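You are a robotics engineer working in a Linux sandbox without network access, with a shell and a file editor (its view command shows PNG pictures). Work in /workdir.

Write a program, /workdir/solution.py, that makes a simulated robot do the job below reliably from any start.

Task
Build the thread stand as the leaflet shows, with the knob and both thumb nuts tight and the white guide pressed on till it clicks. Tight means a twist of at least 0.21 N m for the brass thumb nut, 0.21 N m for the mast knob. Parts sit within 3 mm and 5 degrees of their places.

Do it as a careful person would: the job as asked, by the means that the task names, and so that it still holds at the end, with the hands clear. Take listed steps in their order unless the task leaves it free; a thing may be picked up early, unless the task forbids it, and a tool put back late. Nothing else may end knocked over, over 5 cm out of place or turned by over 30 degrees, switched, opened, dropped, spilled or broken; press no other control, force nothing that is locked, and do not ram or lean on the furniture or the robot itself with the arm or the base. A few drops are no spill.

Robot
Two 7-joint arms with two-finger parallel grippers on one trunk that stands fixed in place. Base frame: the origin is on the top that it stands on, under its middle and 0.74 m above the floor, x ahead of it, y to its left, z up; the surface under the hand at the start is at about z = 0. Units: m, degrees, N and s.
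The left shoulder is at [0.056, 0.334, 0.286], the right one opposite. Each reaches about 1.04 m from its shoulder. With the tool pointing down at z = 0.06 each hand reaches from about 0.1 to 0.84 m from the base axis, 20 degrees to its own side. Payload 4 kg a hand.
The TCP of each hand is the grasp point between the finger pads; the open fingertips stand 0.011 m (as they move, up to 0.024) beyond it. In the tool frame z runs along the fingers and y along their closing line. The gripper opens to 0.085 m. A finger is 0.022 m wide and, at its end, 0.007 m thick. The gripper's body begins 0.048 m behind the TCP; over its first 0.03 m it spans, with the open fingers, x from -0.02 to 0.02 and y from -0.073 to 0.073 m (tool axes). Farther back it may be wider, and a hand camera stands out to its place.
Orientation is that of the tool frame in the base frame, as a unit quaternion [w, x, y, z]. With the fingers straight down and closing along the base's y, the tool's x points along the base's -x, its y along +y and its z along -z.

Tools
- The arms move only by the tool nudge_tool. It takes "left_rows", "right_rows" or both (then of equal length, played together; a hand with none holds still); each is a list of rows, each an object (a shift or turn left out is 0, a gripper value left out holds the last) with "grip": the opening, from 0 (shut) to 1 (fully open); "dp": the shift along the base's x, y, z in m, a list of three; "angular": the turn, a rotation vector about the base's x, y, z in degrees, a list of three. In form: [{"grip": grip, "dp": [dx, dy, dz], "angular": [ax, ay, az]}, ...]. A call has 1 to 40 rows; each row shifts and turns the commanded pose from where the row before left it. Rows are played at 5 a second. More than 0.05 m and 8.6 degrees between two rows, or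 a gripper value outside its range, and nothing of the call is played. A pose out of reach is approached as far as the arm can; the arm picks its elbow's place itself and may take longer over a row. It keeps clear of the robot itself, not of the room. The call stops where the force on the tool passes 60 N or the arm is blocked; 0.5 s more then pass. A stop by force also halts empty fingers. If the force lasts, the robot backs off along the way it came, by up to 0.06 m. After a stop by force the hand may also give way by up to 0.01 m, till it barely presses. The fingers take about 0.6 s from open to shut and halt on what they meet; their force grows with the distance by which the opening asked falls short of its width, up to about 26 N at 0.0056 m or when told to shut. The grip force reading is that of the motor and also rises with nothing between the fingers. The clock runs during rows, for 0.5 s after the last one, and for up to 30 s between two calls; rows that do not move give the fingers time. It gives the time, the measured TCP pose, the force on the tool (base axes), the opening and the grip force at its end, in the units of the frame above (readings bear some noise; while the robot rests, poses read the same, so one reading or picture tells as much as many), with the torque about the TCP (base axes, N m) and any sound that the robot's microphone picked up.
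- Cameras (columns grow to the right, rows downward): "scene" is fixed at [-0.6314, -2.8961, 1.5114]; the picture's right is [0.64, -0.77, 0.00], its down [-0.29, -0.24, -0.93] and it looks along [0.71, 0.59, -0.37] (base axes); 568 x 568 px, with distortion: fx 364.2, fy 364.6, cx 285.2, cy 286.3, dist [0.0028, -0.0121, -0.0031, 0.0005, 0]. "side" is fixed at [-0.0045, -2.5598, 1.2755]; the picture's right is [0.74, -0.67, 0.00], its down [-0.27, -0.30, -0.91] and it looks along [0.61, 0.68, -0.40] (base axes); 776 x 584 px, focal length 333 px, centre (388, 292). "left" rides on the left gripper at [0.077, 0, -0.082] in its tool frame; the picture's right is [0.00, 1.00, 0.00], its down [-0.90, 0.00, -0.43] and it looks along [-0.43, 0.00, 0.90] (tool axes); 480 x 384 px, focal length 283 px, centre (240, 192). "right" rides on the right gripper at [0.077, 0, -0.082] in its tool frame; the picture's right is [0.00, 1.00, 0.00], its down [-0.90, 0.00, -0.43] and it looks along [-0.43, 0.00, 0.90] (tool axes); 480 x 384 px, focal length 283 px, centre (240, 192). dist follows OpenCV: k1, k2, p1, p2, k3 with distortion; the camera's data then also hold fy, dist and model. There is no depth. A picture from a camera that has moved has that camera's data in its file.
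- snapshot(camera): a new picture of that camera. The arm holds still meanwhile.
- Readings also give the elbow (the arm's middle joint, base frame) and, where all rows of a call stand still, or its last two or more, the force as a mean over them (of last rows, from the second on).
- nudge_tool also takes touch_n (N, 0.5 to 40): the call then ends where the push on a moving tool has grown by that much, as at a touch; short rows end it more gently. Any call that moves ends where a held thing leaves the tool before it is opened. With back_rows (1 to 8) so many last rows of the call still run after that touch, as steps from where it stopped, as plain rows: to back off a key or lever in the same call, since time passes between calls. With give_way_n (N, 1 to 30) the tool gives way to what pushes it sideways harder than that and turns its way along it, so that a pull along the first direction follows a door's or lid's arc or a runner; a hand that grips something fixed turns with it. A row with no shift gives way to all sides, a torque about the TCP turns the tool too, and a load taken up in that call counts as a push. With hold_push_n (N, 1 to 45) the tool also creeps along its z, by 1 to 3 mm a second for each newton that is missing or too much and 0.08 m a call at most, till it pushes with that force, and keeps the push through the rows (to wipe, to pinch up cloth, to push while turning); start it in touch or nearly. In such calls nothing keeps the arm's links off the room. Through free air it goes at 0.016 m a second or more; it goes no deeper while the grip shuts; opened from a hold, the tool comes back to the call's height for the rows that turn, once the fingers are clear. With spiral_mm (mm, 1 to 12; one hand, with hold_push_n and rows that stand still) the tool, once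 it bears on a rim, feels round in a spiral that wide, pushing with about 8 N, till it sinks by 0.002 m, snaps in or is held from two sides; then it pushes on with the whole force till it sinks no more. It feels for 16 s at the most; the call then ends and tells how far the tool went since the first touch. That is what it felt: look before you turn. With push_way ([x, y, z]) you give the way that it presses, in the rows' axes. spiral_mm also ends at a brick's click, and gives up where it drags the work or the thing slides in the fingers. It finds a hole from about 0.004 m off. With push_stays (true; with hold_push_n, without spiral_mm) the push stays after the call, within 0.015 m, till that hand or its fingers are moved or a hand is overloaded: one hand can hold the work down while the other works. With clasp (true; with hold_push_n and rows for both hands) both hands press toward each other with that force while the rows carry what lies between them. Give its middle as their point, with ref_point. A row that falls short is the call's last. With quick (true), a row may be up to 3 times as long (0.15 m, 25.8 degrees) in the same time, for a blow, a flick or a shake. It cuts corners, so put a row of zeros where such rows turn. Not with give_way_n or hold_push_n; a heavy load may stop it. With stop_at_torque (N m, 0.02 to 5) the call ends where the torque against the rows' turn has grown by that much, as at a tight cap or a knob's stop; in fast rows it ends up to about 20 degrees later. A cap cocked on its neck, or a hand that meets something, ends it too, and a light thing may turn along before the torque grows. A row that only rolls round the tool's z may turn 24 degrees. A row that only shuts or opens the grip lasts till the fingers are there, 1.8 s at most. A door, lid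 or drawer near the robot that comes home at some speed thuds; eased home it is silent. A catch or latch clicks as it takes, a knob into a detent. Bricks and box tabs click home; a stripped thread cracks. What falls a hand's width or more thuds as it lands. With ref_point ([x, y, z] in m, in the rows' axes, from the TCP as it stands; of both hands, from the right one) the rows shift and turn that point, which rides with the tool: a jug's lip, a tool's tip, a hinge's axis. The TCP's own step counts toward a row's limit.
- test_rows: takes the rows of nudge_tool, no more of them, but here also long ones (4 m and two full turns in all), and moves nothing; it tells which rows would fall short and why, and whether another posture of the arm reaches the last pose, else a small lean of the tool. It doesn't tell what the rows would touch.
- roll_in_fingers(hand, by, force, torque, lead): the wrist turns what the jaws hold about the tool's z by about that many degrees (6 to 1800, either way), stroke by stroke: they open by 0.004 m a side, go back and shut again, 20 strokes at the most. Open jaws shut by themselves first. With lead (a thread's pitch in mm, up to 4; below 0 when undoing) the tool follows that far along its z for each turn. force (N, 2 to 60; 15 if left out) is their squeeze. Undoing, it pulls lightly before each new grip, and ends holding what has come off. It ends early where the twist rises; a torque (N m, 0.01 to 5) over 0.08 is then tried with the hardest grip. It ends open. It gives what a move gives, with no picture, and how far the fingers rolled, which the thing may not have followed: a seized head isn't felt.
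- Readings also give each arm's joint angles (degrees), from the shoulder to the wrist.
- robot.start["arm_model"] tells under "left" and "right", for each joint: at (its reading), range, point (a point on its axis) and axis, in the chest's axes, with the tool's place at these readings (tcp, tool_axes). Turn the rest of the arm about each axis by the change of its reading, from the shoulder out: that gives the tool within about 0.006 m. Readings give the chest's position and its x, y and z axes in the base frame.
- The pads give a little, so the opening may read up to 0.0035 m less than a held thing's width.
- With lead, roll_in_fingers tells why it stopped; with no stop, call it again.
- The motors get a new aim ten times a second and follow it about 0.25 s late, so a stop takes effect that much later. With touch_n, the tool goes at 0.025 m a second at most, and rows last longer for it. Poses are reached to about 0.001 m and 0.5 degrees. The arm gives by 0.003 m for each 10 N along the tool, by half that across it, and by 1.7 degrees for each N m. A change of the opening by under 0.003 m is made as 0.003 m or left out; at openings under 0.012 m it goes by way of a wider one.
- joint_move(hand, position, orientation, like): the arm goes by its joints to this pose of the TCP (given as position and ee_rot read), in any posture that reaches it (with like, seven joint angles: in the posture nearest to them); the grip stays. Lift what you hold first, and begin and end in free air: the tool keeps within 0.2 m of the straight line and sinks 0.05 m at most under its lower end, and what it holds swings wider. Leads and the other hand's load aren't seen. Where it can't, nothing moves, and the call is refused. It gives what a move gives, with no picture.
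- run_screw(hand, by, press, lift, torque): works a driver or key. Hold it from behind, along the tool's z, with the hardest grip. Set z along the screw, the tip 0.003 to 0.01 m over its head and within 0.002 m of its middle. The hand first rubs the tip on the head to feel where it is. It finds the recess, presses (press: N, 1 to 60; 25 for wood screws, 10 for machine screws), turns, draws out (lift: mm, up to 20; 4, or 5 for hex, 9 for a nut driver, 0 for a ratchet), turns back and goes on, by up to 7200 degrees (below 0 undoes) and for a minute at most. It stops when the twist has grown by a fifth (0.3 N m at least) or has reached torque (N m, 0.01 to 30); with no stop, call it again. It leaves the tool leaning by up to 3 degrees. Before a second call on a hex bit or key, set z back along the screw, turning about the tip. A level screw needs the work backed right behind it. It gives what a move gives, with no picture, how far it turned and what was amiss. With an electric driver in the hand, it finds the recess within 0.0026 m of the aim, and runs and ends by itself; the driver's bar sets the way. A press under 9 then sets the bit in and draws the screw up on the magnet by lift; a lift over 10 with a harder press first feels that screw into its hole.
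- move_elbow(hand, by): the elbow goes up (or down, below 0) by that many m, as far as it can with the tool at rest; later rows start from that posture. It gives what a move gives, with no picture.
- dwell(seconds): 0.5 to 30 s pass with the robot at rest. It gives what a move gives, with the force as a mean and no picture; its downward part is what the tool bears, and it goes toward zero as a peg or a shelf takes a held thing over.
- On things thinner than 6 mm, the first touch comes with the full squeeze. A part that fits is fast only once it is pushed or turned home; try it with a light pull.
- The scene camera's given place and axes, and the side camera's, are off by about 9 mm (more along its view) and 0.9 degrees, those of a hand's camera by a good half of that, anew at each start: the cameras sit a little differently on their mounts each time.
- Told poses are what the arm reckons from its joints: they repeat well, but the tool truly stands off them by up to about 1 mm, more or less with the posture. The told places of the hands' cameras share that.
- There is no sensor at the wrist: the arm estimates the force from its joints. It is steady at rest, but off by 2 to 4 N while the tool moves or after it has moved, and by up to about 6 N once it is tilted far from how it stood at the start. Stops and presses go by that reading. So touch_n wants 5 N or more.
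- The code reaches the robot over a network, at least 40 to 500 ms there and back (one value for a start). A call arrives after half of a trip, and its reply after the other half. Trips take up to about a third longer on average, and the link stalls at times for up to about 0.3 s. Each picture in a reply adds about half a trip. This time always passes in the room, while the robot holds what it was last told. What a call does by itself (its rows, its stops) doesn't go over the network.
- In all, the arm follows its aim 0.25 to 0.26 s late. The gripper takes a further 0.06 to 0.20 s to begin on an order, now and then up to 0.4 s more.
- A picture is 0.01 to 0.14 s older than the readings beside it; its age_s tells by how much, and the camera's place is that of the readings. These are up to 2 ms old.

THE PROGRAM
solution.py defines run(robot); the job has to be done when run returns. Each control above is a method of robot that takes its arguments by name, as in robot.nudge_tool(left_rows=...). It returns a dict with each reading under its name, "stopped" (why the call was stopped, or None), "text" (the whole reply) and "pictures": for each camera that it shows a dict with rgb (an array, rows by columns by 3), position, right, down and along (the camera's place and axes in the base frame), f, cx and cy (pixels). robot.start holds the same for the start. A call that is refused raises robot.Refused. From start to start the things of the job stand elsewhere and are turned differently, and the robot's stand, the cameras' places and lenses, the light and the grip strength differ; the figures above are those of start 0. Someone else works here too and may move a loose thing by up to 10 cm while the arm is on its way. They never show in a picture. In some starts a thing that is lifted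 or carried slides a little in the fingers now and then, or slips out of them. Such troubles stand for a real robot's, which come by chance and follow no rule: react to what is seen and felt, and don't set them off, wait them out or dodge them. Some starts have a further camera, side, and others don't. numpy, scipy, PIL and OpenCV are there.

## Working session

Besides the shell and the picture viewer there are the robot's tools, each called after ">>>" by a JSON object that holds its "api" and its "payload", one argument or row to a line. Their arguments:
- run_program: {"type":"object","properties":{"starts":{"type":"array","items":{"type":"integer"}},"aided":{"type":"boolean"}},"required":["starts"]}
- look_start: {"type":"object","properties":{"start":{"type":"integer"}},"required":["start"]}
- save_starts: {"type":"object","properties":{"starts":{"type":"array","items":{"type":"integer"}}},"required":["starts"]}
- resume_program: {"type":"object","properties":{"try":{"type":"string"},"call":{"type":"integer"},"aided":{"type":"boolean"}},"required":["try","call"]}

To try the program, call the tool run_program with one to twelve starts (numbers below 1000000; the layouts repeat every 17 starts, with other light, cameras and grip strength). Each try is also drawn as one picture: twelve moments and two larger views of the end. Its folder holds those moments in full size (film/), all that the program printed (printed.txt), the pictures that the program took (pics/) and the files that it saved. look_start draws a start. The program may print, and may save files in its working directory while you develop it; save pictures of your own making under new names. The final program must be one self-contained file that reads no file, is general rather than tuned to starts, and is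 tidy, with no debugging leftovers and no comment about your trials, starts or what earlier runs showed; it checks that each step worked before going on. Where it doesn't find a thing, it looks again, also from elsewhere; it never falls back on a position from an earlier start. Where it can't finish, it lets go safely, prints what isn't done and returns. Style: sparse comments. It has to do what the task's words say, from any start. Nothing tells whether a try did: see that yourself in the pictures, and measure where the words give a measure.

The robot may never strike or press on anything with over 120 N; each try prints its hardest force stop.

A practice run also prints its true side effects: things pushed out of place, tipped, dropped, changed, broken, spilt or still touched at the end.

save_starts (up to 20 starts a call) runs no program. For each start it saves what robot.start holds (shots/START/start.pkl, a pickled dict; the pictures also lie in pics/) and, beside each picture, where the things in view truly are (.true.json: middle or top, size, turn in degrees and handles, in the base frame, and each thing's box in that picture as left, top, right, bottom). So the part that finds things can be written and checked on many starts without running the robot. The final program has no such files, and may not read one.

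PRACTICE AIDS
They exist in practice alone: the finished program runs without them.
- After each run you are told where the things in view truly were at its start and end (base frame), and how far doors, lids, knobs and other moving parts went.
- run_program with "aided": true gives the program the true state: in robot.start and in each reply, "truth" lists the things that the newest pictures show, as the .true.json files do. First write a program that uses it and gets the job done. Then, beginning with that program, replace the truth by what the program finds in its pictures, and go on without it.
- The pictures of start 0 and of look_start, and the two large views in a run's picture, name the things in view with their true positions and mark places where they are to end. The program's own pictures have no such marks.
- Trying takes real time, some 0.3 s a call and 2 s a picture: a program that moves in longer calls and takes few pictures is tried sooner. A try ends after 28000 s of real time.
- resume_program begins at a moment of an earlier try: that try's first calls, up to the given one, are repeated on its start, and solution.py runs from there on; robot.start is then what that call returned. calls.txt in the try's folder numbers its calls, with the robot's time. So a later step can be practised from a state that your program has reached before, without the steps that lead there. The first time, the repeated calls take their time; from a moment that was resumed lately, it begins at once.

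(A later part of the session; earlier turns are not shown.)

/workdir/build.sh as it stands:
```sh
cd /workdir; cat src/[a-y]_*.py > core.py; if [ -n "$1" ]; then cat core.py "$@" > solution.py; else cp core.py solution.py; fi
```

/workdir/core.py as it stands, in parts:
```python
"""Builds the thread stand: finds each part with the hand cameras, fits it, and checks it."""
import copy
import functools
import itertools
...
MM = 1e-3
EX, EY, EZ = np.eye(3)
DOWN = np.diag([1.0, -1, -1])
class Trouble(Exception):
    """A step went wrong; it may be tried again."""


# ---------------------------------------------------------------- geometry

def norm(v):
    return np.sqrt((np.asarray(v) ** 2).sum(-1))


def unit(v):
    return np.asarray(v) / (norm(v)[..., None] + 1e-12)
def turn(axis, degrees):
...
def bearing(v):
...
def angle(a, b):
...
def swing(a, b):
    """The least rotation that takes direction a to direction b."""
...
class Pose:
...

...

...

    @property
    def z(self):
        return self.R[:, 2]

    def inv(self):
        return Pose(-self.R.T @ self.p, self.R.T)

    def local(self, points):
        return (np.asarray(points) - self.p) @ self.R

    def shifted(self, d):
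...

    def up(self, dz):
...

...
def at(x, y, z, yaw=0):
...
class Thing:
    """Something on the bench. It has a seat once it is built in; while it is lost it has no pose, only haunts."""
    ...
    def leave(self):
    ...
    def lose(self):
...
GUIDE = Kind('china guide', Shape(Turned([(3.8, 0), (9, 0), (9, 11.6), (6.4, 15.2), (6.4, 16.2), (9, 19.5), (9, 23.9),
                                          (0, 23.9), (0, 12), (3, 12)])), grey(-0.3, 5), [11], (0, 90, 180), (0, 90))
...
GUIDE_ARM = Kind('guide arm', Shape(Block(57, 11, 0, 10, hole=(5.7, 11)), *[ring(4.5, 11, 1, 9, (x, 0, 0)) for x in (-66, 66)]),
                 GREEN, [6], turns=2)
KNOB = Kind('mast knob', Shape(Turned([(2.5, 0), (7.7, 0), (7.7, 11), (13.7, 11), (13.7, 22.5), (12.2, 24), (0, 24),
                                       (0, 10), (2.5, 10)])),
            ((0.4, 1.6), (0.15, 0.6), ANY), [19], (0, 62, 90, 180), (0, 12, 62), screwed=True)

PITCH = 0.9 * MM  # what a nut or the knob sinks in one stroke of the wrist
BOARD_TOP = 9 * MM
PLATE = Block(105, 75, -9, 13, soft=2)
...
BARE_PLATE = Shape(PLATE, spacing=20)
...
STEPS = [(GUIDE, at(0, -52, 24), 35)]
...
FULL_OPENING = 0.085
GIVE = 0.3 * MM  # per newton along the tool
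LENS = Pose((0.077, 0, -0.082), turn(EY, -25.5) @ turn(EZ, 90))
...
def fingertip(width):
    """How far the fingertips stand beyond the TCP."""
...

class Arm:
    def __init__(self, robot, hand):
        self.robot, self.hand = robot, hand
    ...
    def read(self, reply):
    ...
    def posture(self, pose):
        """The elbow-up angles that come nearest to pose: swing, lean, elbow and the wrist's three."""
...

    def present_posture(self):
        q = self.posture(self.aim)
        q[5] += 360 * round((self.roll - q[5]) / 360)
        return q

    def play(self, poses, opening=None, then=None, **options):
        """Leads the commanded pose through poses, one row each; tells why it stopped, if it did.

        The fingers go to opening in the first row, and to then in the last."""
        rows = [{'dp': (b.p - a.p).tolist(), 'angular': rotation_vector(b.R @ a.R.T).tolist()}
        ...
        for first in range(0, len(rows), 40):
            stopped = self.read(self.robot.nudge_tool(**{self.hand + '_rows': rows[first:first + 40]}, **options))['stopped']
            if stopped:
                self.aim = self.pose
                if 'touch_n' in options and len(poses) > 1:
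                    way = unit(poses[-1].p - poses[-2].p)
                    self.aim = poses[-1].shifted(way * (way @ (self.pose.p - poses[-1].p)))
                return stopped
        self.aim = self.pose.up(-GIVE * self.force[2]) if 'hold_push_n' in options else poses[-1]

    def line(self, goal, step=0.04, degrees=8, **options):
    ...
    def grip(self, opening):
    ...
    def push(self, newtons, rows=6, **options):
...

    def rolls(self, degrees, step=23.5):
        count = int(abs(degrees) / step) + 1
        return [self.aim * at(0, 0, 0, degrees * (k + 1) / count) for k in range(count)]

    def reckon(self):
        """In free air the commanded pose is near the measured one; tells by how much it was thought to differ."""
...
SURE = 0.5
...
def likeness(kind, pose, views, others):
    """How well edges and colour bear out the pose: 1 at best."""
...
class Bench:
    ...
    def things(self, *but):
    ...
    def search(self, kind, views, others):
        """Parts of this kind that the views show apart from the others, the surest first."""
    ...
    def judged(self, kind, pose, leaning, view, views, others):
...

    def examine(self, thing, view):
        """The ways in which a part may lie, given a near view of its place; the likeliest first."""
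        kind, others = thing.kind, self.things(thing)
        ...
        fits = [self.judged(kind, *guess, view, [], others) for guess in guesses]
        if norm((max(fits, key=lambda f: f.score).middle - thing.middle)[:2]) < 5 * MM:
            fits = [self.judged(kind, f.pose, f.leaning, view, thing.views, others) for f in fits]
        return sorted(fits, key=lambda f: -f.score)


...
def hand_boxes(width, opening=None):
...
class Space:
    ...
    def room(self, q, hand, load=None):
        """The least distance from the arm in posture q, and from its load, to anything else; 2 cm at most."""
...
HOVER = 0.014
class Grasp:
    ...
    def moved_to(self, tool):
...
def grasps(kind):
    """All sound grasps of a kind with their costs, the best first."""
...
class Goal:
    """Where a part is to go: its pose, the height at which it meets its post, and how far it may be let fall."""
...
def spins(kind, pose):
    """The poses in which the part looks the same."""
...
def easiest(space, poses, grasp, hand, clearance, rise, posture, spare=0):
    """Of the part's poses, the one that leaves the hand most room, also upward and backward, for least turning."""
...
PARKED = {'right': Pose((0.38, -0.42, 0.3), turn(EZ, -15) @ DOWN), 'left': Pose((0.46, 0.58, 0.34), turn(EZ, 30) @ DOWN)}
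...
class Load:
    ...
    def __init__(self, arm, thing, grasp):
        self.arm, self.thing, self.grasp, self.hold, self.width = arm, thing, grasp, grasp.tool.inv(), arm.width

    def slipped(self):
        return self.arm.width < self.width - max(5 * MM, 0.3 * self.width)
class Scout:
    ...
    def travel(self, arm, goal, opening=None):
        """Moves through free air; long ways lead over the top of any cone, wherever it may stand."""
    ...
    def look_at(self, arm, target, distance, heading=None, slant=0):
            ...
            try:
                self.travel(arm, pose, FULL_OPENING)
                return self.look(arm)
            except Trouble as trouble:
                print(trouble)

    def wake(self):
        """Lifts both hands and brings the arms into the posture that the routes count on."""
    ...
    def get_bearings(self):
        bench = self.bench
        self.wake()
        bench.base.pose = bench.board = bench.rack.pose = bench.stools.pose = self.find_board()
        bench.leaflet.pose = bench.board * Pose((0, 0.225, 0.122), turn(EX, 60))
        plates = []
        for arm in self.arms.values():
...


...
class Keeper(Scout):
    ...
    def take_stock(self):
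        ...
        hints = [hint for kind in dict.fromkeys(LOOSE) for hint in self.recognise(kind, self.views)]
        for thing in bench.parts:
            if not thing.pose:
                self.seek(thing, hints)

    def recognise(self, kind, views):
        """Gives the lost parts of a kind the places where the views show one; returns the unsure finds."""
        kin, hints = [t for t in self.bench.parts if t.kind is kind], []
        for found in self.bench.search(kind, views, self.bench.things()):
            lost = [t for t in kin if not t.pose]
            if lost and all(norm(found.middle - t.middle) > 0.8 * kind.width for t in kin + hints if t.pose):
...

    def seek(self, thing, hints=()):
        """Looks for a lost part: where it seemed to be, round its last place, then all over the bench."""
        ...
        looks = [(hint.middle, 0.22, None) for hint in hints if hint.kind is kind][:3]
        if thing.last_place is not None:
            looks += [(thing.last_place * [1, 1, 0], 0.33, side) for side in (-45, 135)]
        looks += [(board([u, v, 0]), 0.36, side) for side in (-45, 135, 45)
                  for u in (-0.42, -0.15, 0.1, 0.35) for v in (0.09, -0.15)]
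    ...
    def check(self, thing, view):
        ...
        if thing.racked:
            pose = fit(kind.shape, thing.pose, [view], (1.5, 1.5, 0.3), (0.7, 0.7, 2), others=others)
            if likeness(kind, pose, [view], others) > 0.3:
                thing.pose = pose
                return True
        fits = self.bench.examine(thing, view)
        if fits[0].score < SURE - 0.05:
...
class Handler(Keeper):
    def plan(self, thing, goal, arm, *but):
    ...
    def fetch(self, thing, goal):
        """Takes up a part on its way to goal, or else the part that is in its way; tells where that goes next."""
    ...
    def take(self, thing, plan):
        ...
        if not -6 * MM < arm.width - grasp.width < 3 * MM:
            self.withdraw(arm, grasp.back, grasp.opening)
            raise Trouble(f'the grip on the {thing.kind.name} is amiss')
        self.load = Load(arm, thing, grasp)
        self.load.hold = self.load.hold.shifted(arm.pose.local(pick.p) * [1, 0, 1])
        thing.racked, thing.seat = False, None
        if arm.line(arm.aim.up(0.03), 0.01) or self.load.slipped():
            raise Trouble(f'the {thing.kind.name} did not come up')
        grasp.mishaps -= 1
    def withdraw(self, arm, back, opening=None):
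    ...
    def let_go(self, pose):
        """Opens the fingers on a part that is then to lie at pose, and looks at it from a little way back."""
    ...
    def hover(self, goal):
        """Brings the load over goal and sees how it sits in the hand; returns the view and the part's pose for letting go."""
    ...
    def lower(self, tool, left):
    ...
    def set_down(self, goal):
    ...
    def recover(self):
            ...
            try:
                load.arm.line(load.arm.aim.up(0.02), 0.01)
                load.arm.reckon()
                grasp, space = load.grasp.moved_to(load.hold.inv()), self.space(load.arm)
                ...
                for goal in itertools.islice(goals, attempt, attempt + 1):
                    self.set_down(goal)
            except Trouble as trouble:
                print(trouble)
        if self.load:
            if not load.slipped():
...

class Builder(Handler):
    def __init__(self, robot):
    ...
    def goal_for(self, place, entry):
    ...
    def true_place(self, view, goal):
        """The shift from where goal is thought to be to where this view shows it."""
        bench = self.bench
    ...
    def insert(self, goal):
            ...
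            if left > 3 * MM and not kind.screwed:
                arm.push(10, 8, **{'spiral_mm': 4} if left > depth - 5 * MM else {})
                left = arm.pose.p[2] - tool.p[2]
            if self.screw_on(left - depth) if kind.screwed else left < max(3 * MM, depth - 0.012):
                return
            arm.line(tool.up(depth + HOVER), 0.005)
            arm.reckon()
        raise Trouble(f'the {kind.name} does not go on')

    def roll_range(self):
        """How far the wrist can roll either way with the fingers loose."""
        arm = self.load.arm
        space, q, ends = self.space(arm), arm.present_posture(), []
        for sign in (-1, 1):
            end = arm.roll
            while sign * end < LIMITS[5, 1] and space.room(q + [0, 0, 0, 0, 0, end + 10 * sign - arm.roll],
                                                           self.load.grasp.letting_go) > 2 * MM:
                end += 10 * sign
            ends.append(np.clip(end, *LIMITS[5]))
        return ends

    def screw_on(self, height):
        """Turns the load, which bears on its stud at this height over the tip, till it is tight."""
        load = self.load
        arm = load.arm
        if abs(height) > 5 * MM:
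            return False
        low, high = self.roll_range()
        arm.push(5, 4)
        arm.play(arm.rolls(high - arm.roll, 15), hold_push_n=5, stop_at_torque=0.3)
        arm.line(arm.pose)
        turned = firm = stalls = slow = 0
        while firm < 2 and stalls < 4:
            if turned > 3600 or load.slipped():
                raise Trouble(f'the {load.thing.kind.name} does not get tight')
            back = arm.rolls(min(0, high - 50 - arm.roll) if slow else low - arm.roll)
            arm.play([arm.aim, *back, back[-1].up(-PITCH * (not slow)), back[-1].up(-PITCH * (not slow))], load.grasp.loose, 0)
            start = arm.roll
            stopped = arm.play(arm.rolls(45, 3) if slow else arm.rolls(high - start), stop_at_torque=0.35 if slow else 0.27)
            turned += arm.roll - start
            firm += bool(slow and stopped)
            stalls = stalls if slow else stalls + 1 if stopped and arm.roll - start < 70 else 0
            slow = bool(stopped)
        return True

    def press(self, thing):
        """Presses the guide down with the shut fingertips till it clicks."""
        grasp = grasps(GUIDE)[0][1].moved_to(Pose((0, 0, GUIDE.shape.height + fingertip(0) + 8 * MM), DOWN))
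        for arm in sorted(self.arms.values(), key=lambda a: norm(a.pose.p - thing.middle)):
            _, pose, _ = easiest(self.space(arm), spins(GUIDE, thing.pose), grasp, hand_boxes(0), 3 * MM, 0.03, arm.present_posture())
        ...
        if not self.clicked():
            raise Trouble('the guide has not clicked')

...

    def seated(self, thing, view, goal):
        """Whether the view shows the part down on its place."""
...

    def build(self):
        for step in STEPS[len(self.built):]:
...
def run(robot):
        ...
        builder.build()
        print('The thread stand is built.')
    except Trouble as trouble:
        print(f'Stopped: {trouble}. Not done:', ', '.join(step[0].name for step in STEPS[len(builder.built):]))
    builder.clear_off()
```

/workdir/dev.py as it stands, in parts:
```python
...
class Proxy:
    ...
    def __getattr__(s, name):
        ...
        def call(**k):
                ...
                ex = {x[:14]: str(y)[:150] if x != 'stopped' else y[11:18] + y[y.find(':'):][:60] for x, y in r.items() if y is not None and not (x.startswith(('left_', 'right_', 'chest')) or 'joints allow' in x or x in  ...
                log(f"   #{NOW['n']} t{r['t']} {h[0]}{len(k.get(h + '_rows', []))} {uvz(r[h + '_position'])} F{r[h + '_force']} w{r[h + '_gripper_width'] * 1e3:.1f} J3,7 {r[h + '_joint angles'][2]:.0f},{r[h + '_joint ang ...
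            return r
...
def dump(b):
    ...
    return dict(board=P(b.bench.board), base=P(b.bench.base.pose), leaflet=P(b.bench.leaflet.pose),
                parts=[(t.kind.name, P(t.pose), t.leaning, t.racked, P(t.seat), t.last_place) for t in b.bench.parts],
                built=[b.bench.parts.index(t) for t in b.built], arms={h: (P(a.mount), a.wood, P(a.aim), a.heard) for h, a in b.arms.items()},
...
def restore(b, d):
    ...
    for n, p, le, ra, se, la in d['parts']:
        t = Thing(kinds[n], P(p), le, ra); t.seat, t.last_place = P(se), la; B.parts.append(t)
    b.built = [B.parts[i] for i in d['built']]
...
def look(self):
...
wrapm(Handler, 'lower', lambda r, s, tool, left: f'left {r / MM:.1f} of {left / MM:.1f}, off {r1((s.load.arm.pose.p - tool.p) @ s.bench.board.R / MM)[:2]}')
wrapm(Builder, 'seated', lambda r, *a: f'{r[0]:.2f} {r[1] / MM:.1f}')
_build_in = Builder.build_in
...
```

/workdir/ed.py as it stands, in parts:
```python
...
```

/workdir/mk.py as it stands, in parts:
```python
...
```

```bash
cd /workdir; cat > e3.py <<'E'
from ed import *
# --- arm
sub('e','''    @property
    def roll(self):
        return self.side * self.joints[6]

    def present_posture(self):
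        q = self.posture(self.aim)
        q[5] += 360 * round((self.roll - q[5]) / 360)
        return q
''','''    def present_posture(self):
        q = self.posture(self.aim)
        q[5] += 360 * round((self.side * self.joints[6] - q[5]) / 360)
        return q

    @property
    def roll(self):
        return self.present_posture()[5]
''')
sub('e','''            stopped = self.read(self.robot.nudge_tool(**{self.hand + '_rows': rows[first:first + 40]}, **options))['stopped']
            if stopped:
''','''            try:
                stopped = self.read(self.robot.nudge_tool(**{self.hand + '_rows': rows[first:first + 40]}, **options))['stopped']
            except self.robot.Refused as refusal:
                self.aim = poses[first - 1] if first else self.aim
                raise Trouble(f'a move was refused: {refusal}')
            if stopped:
''')
# --- bench
sub('f','''    def examine(self, thing, view):
''','''    def revisit(self, haunt, view, others):
        """What the view shows of a part at a place where it is thought to be."""
        if not haunt.racked:
            return self.judged(haunt.kind, haunt.pose, haunt.leaning, view, [], others)
        pose = fit(haunt.shape, haunt.pose, [view], (1.5, 1.5, 0.3), (0.7, 0.7, 2), others=others)
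        thing = Thing(haunt.kind, pose, racked=True)
        thing.score = likeness(haunt.kind, pose, [view], others) + 0.1
        return thing

    def examine(self, thing, view):
''')
sub('f','''        if norm((max(fits, key=lambda f: f.score).middle - thing.middle)[:2]) < 5 * MM:
''','''        best = max(fits, key=lambda f: f.score)
        if best.score > 0.35 and norm((best.middle - thing.middle)[:2]) < 5 * MM:
''')
# --- keeper
sub('j','''        for thing in bench.parts:
            if not thing.pose:
                self.seek(thing, hints)
''','''        for thing in bench.parts:
            if not thing.pose:
                with contextlib.suppress(Trouble):
                    self.seek(thing, hints)
''')
sub('a','import copy\n','import contextlib\nimport copy\n')
sub('j','''        kin, hints = [t for t in self.bench.parts if t.kind is kind], []
        for found in self.bench.search(kind, views, self.bench.things()):
''','''        bench = self.bench
        kin, others, hints = [t for t in bench.parts if t.kind is kind], bench.things(), []
        finds = [bench.revisit(haunt, views[-1], others) for t in kin if not t.pose for haunt in t.haunts]
        for found in sorted(finds + bench.search(kind, views, others), key=lambda f: -f.score):
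''')
sub('j','''        if thing.last_place is not None:
            looks += [(thing.last_place * [1, 1, 0], 0.33, side) for side in (-45, 135)]
''','''        looks += [(haunt.middle * [1, 1, 0], 0.33, side) for side in (-45, 135) for haunt in thing.haunts[:2]]
''')
sub('j','''            pose = fit(kind.shape, thing.pose, [view], (1.5, 1.5, 0.3), (0.7, 0.7, 2), others=others)
            if likeness(kind, pose, [view], others) > 0.3:
                thing.pose = pose
                return True
''','''            found = self.bench.revisit(thing, view, others)
            if found.score > SURE - 0.1:
                thing.pose = found.pose
                return True
''')
# --- handler
sub('k','''            self.withdraw(arm, grasp.back, grasp.opening)
            raise Trouble(f'the grip on the {thing.kind.name} is amiss')
''','''            self.withdraw(arm, grasp.back, grasp.opening)
            thing.lose()
            raise Trouble(f'the grip on the {thing.kind.name} is amiss')
''')
sub('k','''        thing.racked, thing.seat = False, None
        if arm.line(arm.aim.up(0.03), 0.01) or self.load.slipped():
''','''        thing.leave()
        on_post = norm((thing.middle - plan.goal.pose.p)[:2]) < 0.01
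        if arm.line(arm.aim.up(0.03 + on_post * plan.goal.rise), 0.01) or self.load.slipped():
''')
# --- builder
sub('l','''            if self.screw_on(left - depth) if kind.screwed else left < max(3 * MM, depth - 0.012):
''','''            if abs(left - depth) < 5 * MM and self.screw_on(tool.p[2]) if kind.screwed else left < max(3 * MM, depth - 0.012):
''')
between('l','    def roll_range(self):','    def press(self','''    def roll_range(self):
        """How far the wrist can roll either way with the fingers loose."""
        arm = self.load.arm
        space, q, ends = self.space(arm), arm.present_posture(), []
        for sign in (-1, 1):
            end = q[5]
            while sign * end < STROKE and space.room([*q[:5], end + 10 * sign], self.load.grasp.letting_go) > 2 * MM:
                end += 10 * sign
            ends.append(sign * min(sign * end, max(STROKE, sign * q[5])))
        return ends

    def stroke(self, start, degrees, step=23.5, sink=0, **options):
        """Takes a new grip at this roll of the wrist and turns the load; tells whether the twist stopped it."""
        load = self.load
        back = load.arm.rolls(start - load.arm.roll)
        load.arm.play([load.arm.aim, *back, *[back[-1].up(-sink)] * 2], load.grasp.loose, 0)
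        if load.slipped():
            raise Trouble(f'the {load.thing.kind.name} has come off')
        stopped = load.arm.play(load.arm.rolls(degrees, step), **options)
        load.turned += load.arm.roll - start
        return stopped

    def tight(self, high, torque):
        """Whether the load holds against this twist, both before and after a last hard turn."""
        def holds(degrees, twist):
            return self.stroke(min(self.load.arm.roll, high - degrees), degrees, 3, stop_at_torque=twist)

        if not holds(42, torque):
            return False
        holds(21, 0.5)
        return holds(42, torque)

    def screw_on(self, lowest):
        """Turns the load, which bears on its stud, till it is tight; one that jams at once is undone again."""
        load = self.load
        arm = load.arm
        low, high = self.roll_range()
        arm.push(5, 4)
        start = arm.roll
        arm.play(arm.rolls(high - start, 15), hold_push_n=5, stop_at_torque=0.45)
        arm.line(arm.pose)
        load.turned, low = arm.roll - start, max(low, -STROKE)
        while True:
            torque = 0.28 if load.turned < 3000 else 0.22
            sink = np.clip(arm.aim.p[2] - lowest, 0, LEAD * (high - low) / 360)
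            if self.stroke(low, high - low, sink=sink, stop_at_torque=torque) and self.tight(high, torque):
                break
            if load.turned > 4200:
                return False
        if load.turned > 1400:
            return True
        while load.turned > -180:
            self.stroke(high, low - high, sink=-LEAD * (high - low) / 360)
        return False

''')
between('l','    def seated(self','    def build(self','''    def seat_in(self, view, thing, goal):
        """How well the view shows the part on its post, and how high over its place."""
        others, best = self.bench.things(thing), (0, 0)
        for rise in np.arange(0, goal.rise + 2 * MM, 1.5 * MM):
            pose = fit(thing.shape, goal.pose.up(rise), [view], (1, 1, 0.7), (1, 1, 1), others=others, reaches=(2, 1.5))
            best = max(best, (likeness(thing.kind, pose, [view], others) - 0.1 * (rise > 2.5 * MM), pose.p[2] - goal.pose.p[2]))
        return best

    def views_round(self, view, thing):
        """This view and, as they are asked for, views of the part from other sides."""
        yield view
        for side in (-45, 45, 135):
            yield from filter(None, [self.look_at(view.arm, thing.middle, 0.22, side, 15)])

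    def confirm(self, thing, view, goal):
        """Makes sure from pictures that the part is down on its place."""
        best = 0, 0
        for view in self.views_round(view, thing):
            best = score, rise = max(best, self.seat_in(view, thing, goal))
            if score > 0.28 and rise < 3 * MM:
                return
        thing.pose, thing.racked = goal.pose.up(rise), True
        if score <= 0.28:
            thing.lose()
        raise Trouble(f'the {thing.kind.name} is not down on its place')

    def skew(self, view, beam):
        """By how many degrees the guide arm is turned from its place."""
        place, others = self.bench.base.pose * beam.seat, self.bench.things(beam)
        for view in self.views_round(view, beam):
            poses = [fit(beam.shape, place * at(0, 0, 0, yaw), [view], (2, 2, 1), (1, 1, 4), others=others, reaches=(5, 3, 2, 1.5))
                     for yaw in range(-12, 13, 3)]
            score, yaw = max((likeness(beam.kind, pose, [view], others), bearing(place.R.T @ pose.R[:, 0])) for pose in poses)
            if score > 0.35:
                return yaw
        raise Trouble('the guide arm is not to be made out')

    def square(self, view, grasp):
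        """Tightening the knob twists the masts in their play; this turns them back, by the knob."""
        arm, beam = view.arm, next(t for t in self.built if t.kind is GUIDE_ARM)
        above = arm.pose
        for _ in range(6):
            skew = self.skew(view, beam)
            if abs(skew) < 1.5:
                return
            self.travel(arm, above, grasp.loose)
            arm.line(above.up(-grasp.back), 0.01)
            arm.grip(0)
            arm.play(arm.rolls(skew, 1), stop_at_torque=0.22)
            self.withdraw(arm, grasp.back, grasp.loose)
            view = self.look(arm)
        raise Trouble('the guide arm stands askew')

    def build_in(self, kind, place, entry):
        goal = self.goal_for(place, entry)
        for _ in range(12):
            free = [t for t in self.bench.parts if t.kind is kind and not t.seat]
            thing = min(free, key=lambda t: norm(t.middle - goal.pose.p) if t.pose else 9)
            try:
                step = self.fetch(thing, goal)
                if step is not goal:
                    self.set_down(step)
                    continue
                self.insert(goal)
                grasp = self.load.grasp
                view = self.let_go(goal.pose)
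                self.confirm(thing, view, goal)
                break
            except Trouble as trouble:
                print(trouble)
                self.recover()
                if not thing.pose and thing.haunts and norm((thing.haunts[-1].middle - goal.pose.p)[:2]) < 0.02:
                    thing.haunts += [Thing(kind, goal.pose.up(rise), racked=True) for rise in (0, goal.rise)]
        else:
            raise Trouble(f'the {kind.name} could not be fitted')
        thing.seat = place
        if kind is GUIDE:
            self.press(thing)
        if kind is KNOB:
            self.square(view, grasp)
        self.built.append(thing)

''')
sub('c','PITCH = 0.9 * MM  # what a nut or the knob sinks in one stroke of the wrist\n','LEAD = 1.0 * MM\n')
sub('l','class Builder(Handler):','STROKE = 130  # degrees of wrist roll either way\n\n\nclass Builder(Handler):')
sub('i','''grasp.tool.inv(), arm.width
''','''grasp.tool.inv(), arm.width
        self.turned = 0
''')
sub('dev.py','P(t.seat), t.last_place)','P(t.seat), [(P(h.pose), h.leaning, h.racked) for h in t.haunts])')
sub('dev.py','t.seat, t.last_place = P(se), la;','t.seat = P(se); t.haunts = [Thing(t.kind, P(a), x, y) for a, x, y in la] if isinstance(la, list) else [];')
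sub('dev.py',"wrapm(Builder, 'seated',","wrapm(Builder, 'skew', lambda r, *a: f'{r:.1f}')\nwrapm(Builder, 'tight', lambda r, s, *a: f'{bool(r)} turned {s.load.turned:.0f}')\nwrapm(Builder, 'seat_in',")
sub('dev.py',"""J3,7 {r[h + '_joint angles'][2]:.0f},{r[h + '_joint angles'][6]:.0f}\"""","""J3,7 {r[h + '_joint angles'][2]:.0f},{r[h + '_joint angles'][6]:.0f} e{r[h + '_elbow'][2]:.2f}\"""")
E
python3 e3.py; sh build.sh; cat t26.py mock.py
```

```text
"""whole build on the kinematic mock with perfect perception"""
from t20 import *
import core as C
class M(mock.Mock):
    def nudge_tool(s,**k):
        h='left' if 'left_rows' in k else 'right'; r=super().nudge_tool(**k)
        w=s.want
        if w and r[h+'_gripper_width']<w and s.hand==h: s.st[h+'_gripper_width']=r[h+'_gripper_width']=w
        if k.get('hold_push_n',0)>20: r['heard']='snap'
        if 'stop_at_torque' in k and 'hold_push_n' not in k:
            s.k+=1
            if s.k%5>1: r['stopped']='torque'
        return r
class V:
    def __init__(s,arm): s.arm=arm; s.tool=arm.pose
Arm.look=lambda a:V(a)
Keeper.check=lambda s,t,v:True; Keeper.watch=lambda *a:False; Handler.pinpoint=lambda s,t,v:t.pose; C.fit_held=lambda sh,h,v:h
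Builder.true_place=lambda *a:np.zeros(3); Builder.seated=lambda *a:True
_so=Builder.screw_on; Builder.screw_on=lambda s,h:_so(s,0)
_d=Space.detour
def det(s,*a):
    t=time.time(); r=_d(s,*a); print(f' D{r and len(r)}({time.time()-t:.0f}s)',end=''); return r
Space.detour=det
_take=Handler.take
def take(s,t,P):
    s.robot.want=P.grasp.width; s.robot.hand=P.arm.hand
    if P.cost>62 or not P.goal.final: print(f" {t.kind.name[-8:]}:{P.arm.hand[0]}{P.cost:.0f}t{P.grasp.tilt}"+('' if P.goal.final else f'>{np.round(s.bench.board.local(P.goal.pose.p)[:2]/MM).astype(int)}'),end='',flush=True)
    _take(s,t,P)
Handler.take=take
_lg=Handler.let_go
def lg(s,p): s.robot.want=0; return _lg(s,p)
Handler.let_go=lg
for s in map(int,sys.argv[1:]):
    S,b=setup(s); m=M(s); m.want=m.k=0; B=Builder(m); B.bench=b
    for t in b.parts[:9]: t.racked=True
    g=[t for t in b.parts if t.kind is GUIDE][0]
    if angle(g.pose.z,EZ)<60:
        R=turn(EZ,70)@turn(EY,90); g.pose=b.settled(g.shape,Pose(g.middle-R@g.shape.middle,R))
    for a in B.arms.values(): a.swing_to(PARKED[a.hand])
    t0=time.time(); print('s',s,end='')
    try: B.build(); B.clear_off()
    except Trouble as e: print('STOP',e)
    print(f' | robot {m.t:.0f}s calls {m.calls} cpu {time.time()-t0:.0f}s',flush=True)
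"""Kinematic stand-in for quick checks of the logic (no physics; pictures replayed or blank)."""
import pickle,numpy as np
from scipy.spatial.transform import Rotation as Rot
import lib0
class Refused(Exception): pass
class Mock:
    Refused=Refused
    def __init__(s,start=0,render=None):
        s.start=pickle.load(open(f'shots/{start}/start.pkl','rb')); s.st=dict(s.start); s.render=render; s.t=0; s.calls=0
        s.P={h:(np.array(s.st[h+'_position']),lib0.q2R(s.st[h+'_ee_rot'])) for h in('left','right')}
    def out(s):
        s.calls+=1
        for h,(p,R) in s.P.items():
            s.st[h+'_position']=p.tolist(); s.st[h+'_ee_rot']=lib0.R2q(R); s.st[h+'_joint angles']=lib0.like(h,p,R)
        s.st['t']=round(s.t,1); s.st['stopped']=None; return dict(s.st)
    def nudge_tool(s,left_rows=None,right_rows=None,**k):
        for h,rows in(('left',left_rows),('right',right_rows)):
            if not rows: continue
            assert len(rows)<=40
            for r in rows:
                p,R=s.P[h]; d=np.array(r.get('dp',[0,0,0])); w=np.array(r.get('angular',[0,0,0]))
                roll=np.linalg.norm(d)<1e-9 and np.linalg.norm(np.cross(w,R[:,2]))<.05
                assert np.linalg.norm(d)<=.05 and np.linalg.norm(w)<=(24 if roll else 8.6),(d,w)
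                s.P[h]=(p+d,Rot.from_rotvec(w,degrees=True).as_matrix()@R)
                if 'grip' in r: s.st[h+'_gripper_width']=r['grip']*.085
            s.t+=.2*len(rows)+.7
        return s.out()
    def joint_move(s,hand,position,orientation,like=None):
        s.P[hand]=(np.array(position),lib0.q2R(orientation)); s.t+=8; return s.out()
    def snapshot(s,camera):
        p,R=s.P[camera]; C=R@lib0.CAM_R
        pic=dict(position=p+R@lib0.CAM_P,right=C[:,0],down=C[:,1],along=C[:,2],f=283.,cx=240,cy=192)
        pic['rgb']=s.render(pic); return {'pictures':{camera:pic}}
```

```bash
cd /workdir; cat > src/l_build.py <<'E'


# ---------------------------------------------------------------- screwing

class Screwing:
    """Turns a load that bears on its stud by strokes of the wrist; the TCP is at seat once it is down."""

    def __init__(self, load, space, seat):
        self.load, self.arm, self.seat, self.turned = load, load.arm, seat, 0
        self.low, self.high = (self.free_roll(space, sign) for sign in (-1, 1))

    def free_roll(self, space, sign):
        *q, roll = self.arm.present_posture()
        while sign * roll < STROKE and space.room([*q, roll + 10 * sign], self.load.grasp.letting_go) > 2 * MM:
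            roll += 10 * sign
        return np.clip(roll, -STROKE, STROKE)

    def turn(self, degrees, step, **options):
        start = self.arm.roll
        stopped = self.arm.play(rolls(self.arm.aim, degrees, step), **options)
        self.turned += self.arm.roll - start
        return bool(stopped)

    def stroke(self, start, degrees, step=23.5, sink=0, **options):
        """Takes a new grip at this roll of the wrist and turns; tells whether the twist stopped it."""
        aim = self.arm.aim
        upright = Pose([*self.seat[:2], max(aim.p[2] - sink, self.seat[2])], swing(aim.z, -EZ) @ aim.R)
        back = rolls(upright, start - self.arm.roll)
        self.arm.play([aim, upright, *back, back[-1]], self.load.grasp.loose, 0)
        if self.load.slipped():
            raise Trouble(f'the {self.load.thing.kind.name} has come off')
        return self.turn(degrees, step, **options)

    def holds(self, torque, degrees=42):
        return self.stroke(min(self.arm.roll, self.high - degrees), degrees, 3, stop_at_torque=torque)

    def tighten(self, torque):
        """Whether the load holds against this twist, both before and after a last hard turn."""
        if not self.holds(torque):
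            return False
        self.holds(0.5, 21)
        return self.holds(torque)

    def run(self):
        """Tells whether the load is on and tight; one that jams at once is undone again."""
        span = self.high - self.low
        sink = LEAD * span / 360
        self.arm.push(5, 4)
        self.turn(max(0, self.high - self.arm.roll), 15, hold_push_n=5, stop_at_torque=0.45)
        self.arm.aim = self.arm.line(self.arm.pose) or self.arm.aim
        for _ in range(30):
            torque = 0.28 if self.turned < 3000 else 0.23
            if self.stroke(self.low, span, sink=sink, stop_at_torque=torque) and self.tighten(torque):
                break
            if self.turned > 4200:
                return False
        if self.turned > 1400:
            return True
        for _ in range(int(self.turned / max(span, 45)) + 2):
            self.stroke(self.high, -span, sink=-sink)
        return False


# ---------------------------------------------------------------- building

class Builder(Handler):
    def __init__(self, robot):
        super().__init__(robot)
        self.built = []

    def true_place(self, view, goal):
        """The shift from where goal is thought to be to where this view shows it."""
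        bench = self.bench
        plate = fit(BARE_PLATE, bench.base.pose, [view], (1, 1, 0.5), (0.05, 0.05, 0.2), others=bench.things(bench.base))
        top = goal.pose.up(goal.rise).p
        shift = plate(bench.base.pose.local(top)) - top
        for mast in [t for t in self.built if t.kind.turns == 4][-1:]:
            seed = mast.pose.shifted(shift)
            seen = fit(mast.shape, seed, [view], (0.7, 0.7, 0.5), (0.5, 0.5, 1), others=bench.things(mast))
            shift = seen(mast.pose.local(top)) - top
        return shift * [1, 1, 0]

    def insert(self, goal):
        """Puts the load on its post or into its socket; a nut or the knob is screwed tight."""
        load = self.load
        arm, kind = load.arm, load.thing.kind
        for _ in range(3):
            view, pose = self.hover(goal)
            if kind.screwed and (angle(load.hold.z, -EZ) > 5 or abs(load.hold(kind.shape.middle)[0]) > 3 * MM):
                raise Trouble(f'the {kind.name} has slid in the fingers')
            pose = pose.shifted(self.true_place(view, goal))
            depth = goal.pose.p[2] + goal.rise - pose.p[2]
            tool = pose * load.hold.inv()
            left = self.lower(tool, depth)
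            if kind.screwed:
                if abs(left - depth) < 6 * MM and Screwing(load, self.space(arm), np.r_[pose.p[:2], tool.p[2]]).run():
                    return
            else:
                if left > 3 * MM:
                    arm.push(10, 8, **{'spiral_mm': 4} if left > depth - 5 * MM else {})
                if arm.pose.p[2] - tool.p[2] < max(3 * MM, depth - 0.012):
                    return
            arm.line(arm.aim.up(tool.p[2] + depth + HOVER - arm.aim.p[2]), 0.005)
            arm.reckon()
        raise Trouble(f'the {kind.name} does not go on')

    def press(self, thing):
        """Presses the guide down with the shut fingertips till it clicks."""
        grasp = grasps(GUIDE)[0][1].moved_to(Pose((0, 0, GUIDE.shape.height + fingertip(0) + 8 * MM), DOWN))
        for arm in sorted(self.arms.values(), key=lambda a: norm(a.pose.p - thing.middle)) * 2:
            _, pose, _ = easiest(self.space(arm), spins(GUIDE, thing.pose), grasp, hand_boxes(0), 3 * MM, 0.03, arm.present_posture())
            if pose and not self.clicked():
                with reported():
                    self.travel(arm, (pose * grasp.tool).up(0.02), 0)
                    arm.line(pose * grasp.tool)
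                    for newtons in (6, 22, 32, 44):
                        if not self.clicked():
                            arm.push(newtons, 8)
                    self.withdraw(arm, 0.04)
        if not self.clicked():
            raise Trouble('the guide has not clicked')

    def clicked(self):
        return any(sound in arm.heard for arm in self.arms.values() for sound in ('snap', 'click'))

    def views_round(self, view, thing):
        """This view and then, as they are asked for, views of the part from other sides."""
        yield view
        for side in (-45, 45, 135):
            yield from filter(None, [self.look_at(view.arm, thing.middle, 0.22, side, 15)])

    def seat_in(self, view, thing, goal):
        """How well the view shows the part on its post, and how high over its place."""
        others, best = self.bench.things(thing), (0, 0)
        for rise in np.arange(0, goal.rise + 2 * MM, 1.5 * MM):
            pose = fit(thing.shape, goal.pose.up(rise), [view], (1, 1, 0.7), (1, 1, 1), others=others, reaches=(2, 1.5))
            best = max(best, (likeness(thing.kind, pose, [view], others) - 0.1 * (rise > 2.5 * MM), pose.p[2] - goal.pose.p[2]))
        return best

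    def confirm(self, thing, view, goal):
        """Makes sure from pictures that the part is down on its place."""
        readings = []
        for view in self.views_round(view, thing):
            readings.append(self.seat_in(view, thing, goal))
            if readings[-1][0] > 0.28 and readings[-1][1] < 3.3 * MM:
                return
        score, rise = max(readings)
        thing.pose, thing.racked = goal.pose.up(rise), True
        if score <= 0.28:
            thing.lose()
        raise Trouble(f'the {thing.kind.name} is not down on its place')

    def skew(self, view, beam):
        """By how many degrees the guide arm is turned from its place."""
        place, others = self.bench.base.pose * beam.seat, self.bench.things(beam)
        for view in self.views_round(view, beam):
            poses = [fit(beam.shape, place * at(0, 0, 0, yaw), [view], (2, 2, 1), (1, 1, 4), others=others, reaches=(5, 3, 2, 1.5))
                     for yaw in range(-12, 13, 3)]
            score, yaw = max((likeness(beam.kind, pose, [view], others), bearing(place.R.T @ pose.R[:, 0])) for pose in poses)
            if score > 0.35:
                return yaw
        raise Trouble('the guide arm is not to be made out')

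    def square(self, view, grasp):
        """Tightening the knob twists the masts in their play; this turns them back, by the knob."""
        arm, beam = view.arm, next(t for t in self.built if t.kind is GUIDE_ARM)
        for _ in range(6):
            above = view.tool
            skew = self.skew(view, beam)
            if abs(skew) < 1.5:
                return
            self.travel(arm, above, grasp.loose)
            arm.line(above.up(-grasp.back), 0.01)
            arm.grip(0)
            arm.play(rolls(arm.aim, skew, 1), stop_at_torque=0.22)
            self.withdraw(arm, grasp.back, grasp.loose)
            view = self.look(arm)
        raise Trouble('the guide arm stands askew')

    def put_on(self, kind, goal):
        """Brings a part of this kind to goal, by way of a resting place if need be; returns it, its grasp and a view of it."""
        for _ in range(12):
            free = [t for t in self.bench.parts if t.kind is kind and not t.seat]
            thing = min(free, key=lambda t: norm(t.middle - goal.pose.p) if t.pose else 0)
            try:
                step = self.fetch(thing, goal)
                if step is not goal:
                    self.set_down(step)
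                    continue
                grasp = self.load.grasp
                self.insert(goal)
                view = self.let_go(goal.pose)
                self.confirm(thing, view, goal)
                return thing, grasp, view
            except Trouble as trouble:
                print(trouble)
                self.recover()
                if not thing.pose and thing.haunts and norm((thing.haunts[-1].middle - goal.pose.p)[:2]) < 0.02:
                    thing.haunts += [Thing(kind, goal.pose.up(rise), racked=True) for rise in (0, goal.rise)]
        raise Trouble(f'the {kind.name} could not be fitted')

    def build_in(self, kind, place, entry):
        thing, grasp, view = self.put_on(kind, Goal(self.bench.base.pose * place, BOARD_TOP + entry * MM))
        thing.seat = place
        if kind is GUIDE:
            self.press(thing)
        if kind is KNOB:
            self.square(view, grasp)
        self.built.append(thing)

    def build(self):
        for step in STEPS[len(self.built):]:
            self.build_in(*step)

    def clear_off(self):
        for arm in self.arms.values():
            try:
                self.travel(arm, PARKED[arm.hand], FULL_OPENING)
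            except Trouble:
                self.withdraw(arm, 0.1)


def run(robot):
    builder = Builder(robot)
    try:
        builder.get_bearings()
        builder.take_stock()
        builder.build()
        print('The thread stand is built.')
    except Trouble as trouble:
        print(f'Stopped: {trouble}. Not done:', ', '.join(step[0].name for step in STEPS[len(builder.built):]))
    builder.clear_off()
E
cat > e4.py <<'E'
from ed import *
sub('l','self.arm.aim = self.arm.line(self.arm.pose) or self.arm.aim','self.arm.line(self.arm.pose)')
sub('e','''    def rolls(self, degrees, step=23.5):
        count = int(abs(degrees) / step) + 1
        return [self.aim * at(0, 0, 0, degrees * (k + 1) / count) for k in range(count)]

''','')
sub('e','''class Arm:
''','''def rolls(pose, degrees, step=23.5):
    count = int(abs(degrees) / step) + 1
    return [pose * at(0, 0, 0, degrees * (k + 1) / count) for k in range(count)]


class Arm:
''')
sub('e','GIVE = 0.3','STROKE = 130  # degrees of roll either way in screwing\nGIVE = 0.3')
sub('i','        self.turned = 0\n','')
sub('a','''    """A step went wrong; it may be tried again."""
''','''    """A step went wrong; it may be tried again."""


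@contextlib.contextmanager
def reported():
    try:
        yield
    except Trouble as trouble:
        print(trouble)
''')
sub('j','contextlib.suppress(Trouble)','reported()')
sub('i','''            try:
                self.travel(arm, pose, FULL_OPENING)
                return self.look(arm)
            except Trouble as trouble:
                print(trouble)
''','''            with reported():
                self.travel(arm, pose, FULL_OPENING)
                return self.look(arm)
''')
sub('k','''            try:
                load.arm.line(load.arm.aim.up(0.02), 0.01)''','''            with reported():
                load.arm.line(load.arm.aim.up(0.02), 0.01)''')
sub('k','''                    self.set_down(goal)
            except Trouble as trouble:
                print(trouble)
''','''                    self.set_down(goal)
''')
sub('dev.py',"wrapm(Builder, 'tight', lambda r, s, *a: f'{bool(r)} turned {s.load.turned:.0f}')","wrapm(Screwing, 'tighten', lambda r, s, *a: f'{r} turned {s.turned:.0f} range {s.low:.0f} {s.high:.0f}')")
sub('t26.py','Builder.seated=lambda *a:True\n_so=Builder.screw_on; Builder.screw_on=lambda s,h:_so(s,0)','''Builder.seat_in=lambda *a:(1,0)
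_sk=[-6,0]*99; Builder.skew=lambda *a:_sk.pop(0)
_lo=Handler.lower
def lo(s,tool,left):
    if s.load.thing.kind.screwed and left: _lo(s,tool.up(left-.002),0); s.robot.k=0; return left-.002
    return _lo(s,tool,left)
Handler.lower=lo''')
sub('t26.py','if s.k%5>1','if s.k>8')
E
python3 e4.py; sh build.sh; export OMP_NUM_THREADS=1; (python3 t26.py 1 2 > o1.txt 2>&1 &  python3 t26.py 12 16 > o2.txt 2>&1; wait); cat o1.txt o2.txt | cut -c1-500
```

```text
s 1 na guide:l61t-90>[-152 -128] na guide:r102t60 humb nut:r45t-15>[-160 -100] cork pad:l63t0 cork pad:l105t45 e holder:l120t-60 | robot 760s calls 299 cpu 48s
s 2 na guide:r112t-60 humb nut:l52t15>[-160 -100] ver mast:l79t-30>[ -71 -269] ver mast:l81t-30 | robot 764s calls 300 cpu 71s
s 12 na guide:r120t60 D6(0s) cork pad:l88t-15 e holder:l65t90>[  19 -239] D4(0s) D4(0s) e holder:l83t-45 ver mast:l81t-60>[ -11 -269] ver mast:r82t60 | robot 788s calls 298 cpu 86s
s 16 na guide:r85t90>[ -32 -208] na guide:l101t-45 ver mast:l86t-60>[  89 -200] humb nut:l68t30>[-160 -100] e holder:l57t90>[-101 -219] D3(0s) D5(0s) e holder:r77t60 arn cone:l65t-90>[-101 -259] D3(0s) D3(0s) ver mast:l82t60 | robot 865s calls 331 cpu 120s
```

```bash
cd /workdir; cat > e5.py <<'E'
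from ed import *
between('l','        for _ in range(30):','        if self.turned > 1400','''        torque = 0.28
        while not (self.stroke(self.low, span, sink=sink, stop_at_torque=torque) and self.tighten(torque)):
            if self.turned > 4200 or span < 60:
                return False
            torque = 0.28 if self.turned < 3000 else 0.23
''')
E
python3 e5.py; sh build.sh; export OMP_NUM_THREADS=1; cp -r found*.pkl /tmp/; (python3 t14.py 1 2 3 5 6 8 9 > o1.txt 2>&1 &  python3 t14.py 10 11 12 13 15 16 > o2.txt 2>&1; wait); cp /tmp/found*.pkl .; cat o1.txt o2.txt | cut -c1-330
```

```text
s1 pur 0.80 ora 0.75 kno 0.81 hol 0.64 0.62 nut 0.84 0.82 pad 0.89 0.87 gui 0.71 10s
s2 pur 0.74 ora 0.78 kno 0.83 hol 0.71 0.58 nut 0.89 0.87 pad 0.83 0.82 gui 0.77 12s
s3 pur 0.77 ora 0.74 kno 0.84 hol 0.85 0.60 nut 0.84 0.81 pad 0.81 0.80 gui 0.60 11s
s5 pur 0.75 ora 0.75 kno 0.81(t1/0 d3) hol 0.62 0.61(t0/0 d3) nut 0.86 0.78 pad 0.81 0.78 gui 0.58 11s
s6 pur 0.80 ora 0.71 kno 0.84 hol 0.70 0.63 nut 0.86F[-354  -36] 0.72F[221  66] pad 0.91 0.81 gui 0.61 11s
s8 pur 0.78 ora 0.71 kno 0.84 hol 0.77 0.73 nut 0.86 0.85 pad 0.85 0.73 gui 0.53 11s
s9 pur 0.81 ora 0.70 kno 0.83 hol 0.78 0.64 nut 0.85 0.83F[ 416 -145] pad 0.91 0.90 gui 0.68 0.34F[ 490 -308] 10s
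s10 pur 0.81 ora 0.79 kno 0.84 hol 0.79 0.65 nut 0.87 0.80 pad 0.91 0.84 gui 0.59 11s
s11 pur 0.74 ora 0.72 kno 0.79 hol 0.73 0.72 nut 0.87 0.83 pad 0.89 0.75 gui 0.65 11s
s12 pur 0.81 ora 0.70 kno 0.84 hol 0.66(t93/87 d2) 0.63 nut 0.90 0.86 pad 0.90 0.81 gui 0.75 13s
s13 pur 0.72 ora 0.73 kno 0.84 hol 0.70 0.64 nut 0.86 0.80 pad 0.80 0.77 gui 0.61 0.32F[ 414 -284] 10s
s15 pur 0.73 ora 0.75 kno 0.81 hol 0.85 0.81 nut 0.85 0.63(t44/40 d1) pad 0.89 0.79 gui 0.51(t89/90 d5) 0.34F[ 188 -284] 10s
s16 pur 0.71 ora 0.73 kno 0.83 hol 0.83 0.59 nut 0.84F[424 -81] 0.83 pad 0.89 0.81 gui 0.81 0.30F[ 377 -286] 11s
```

```bash
cd /workdir; python3 mk.py; python3 -c "import solution"; rm -f log.txt
```

```text
(no output)
```

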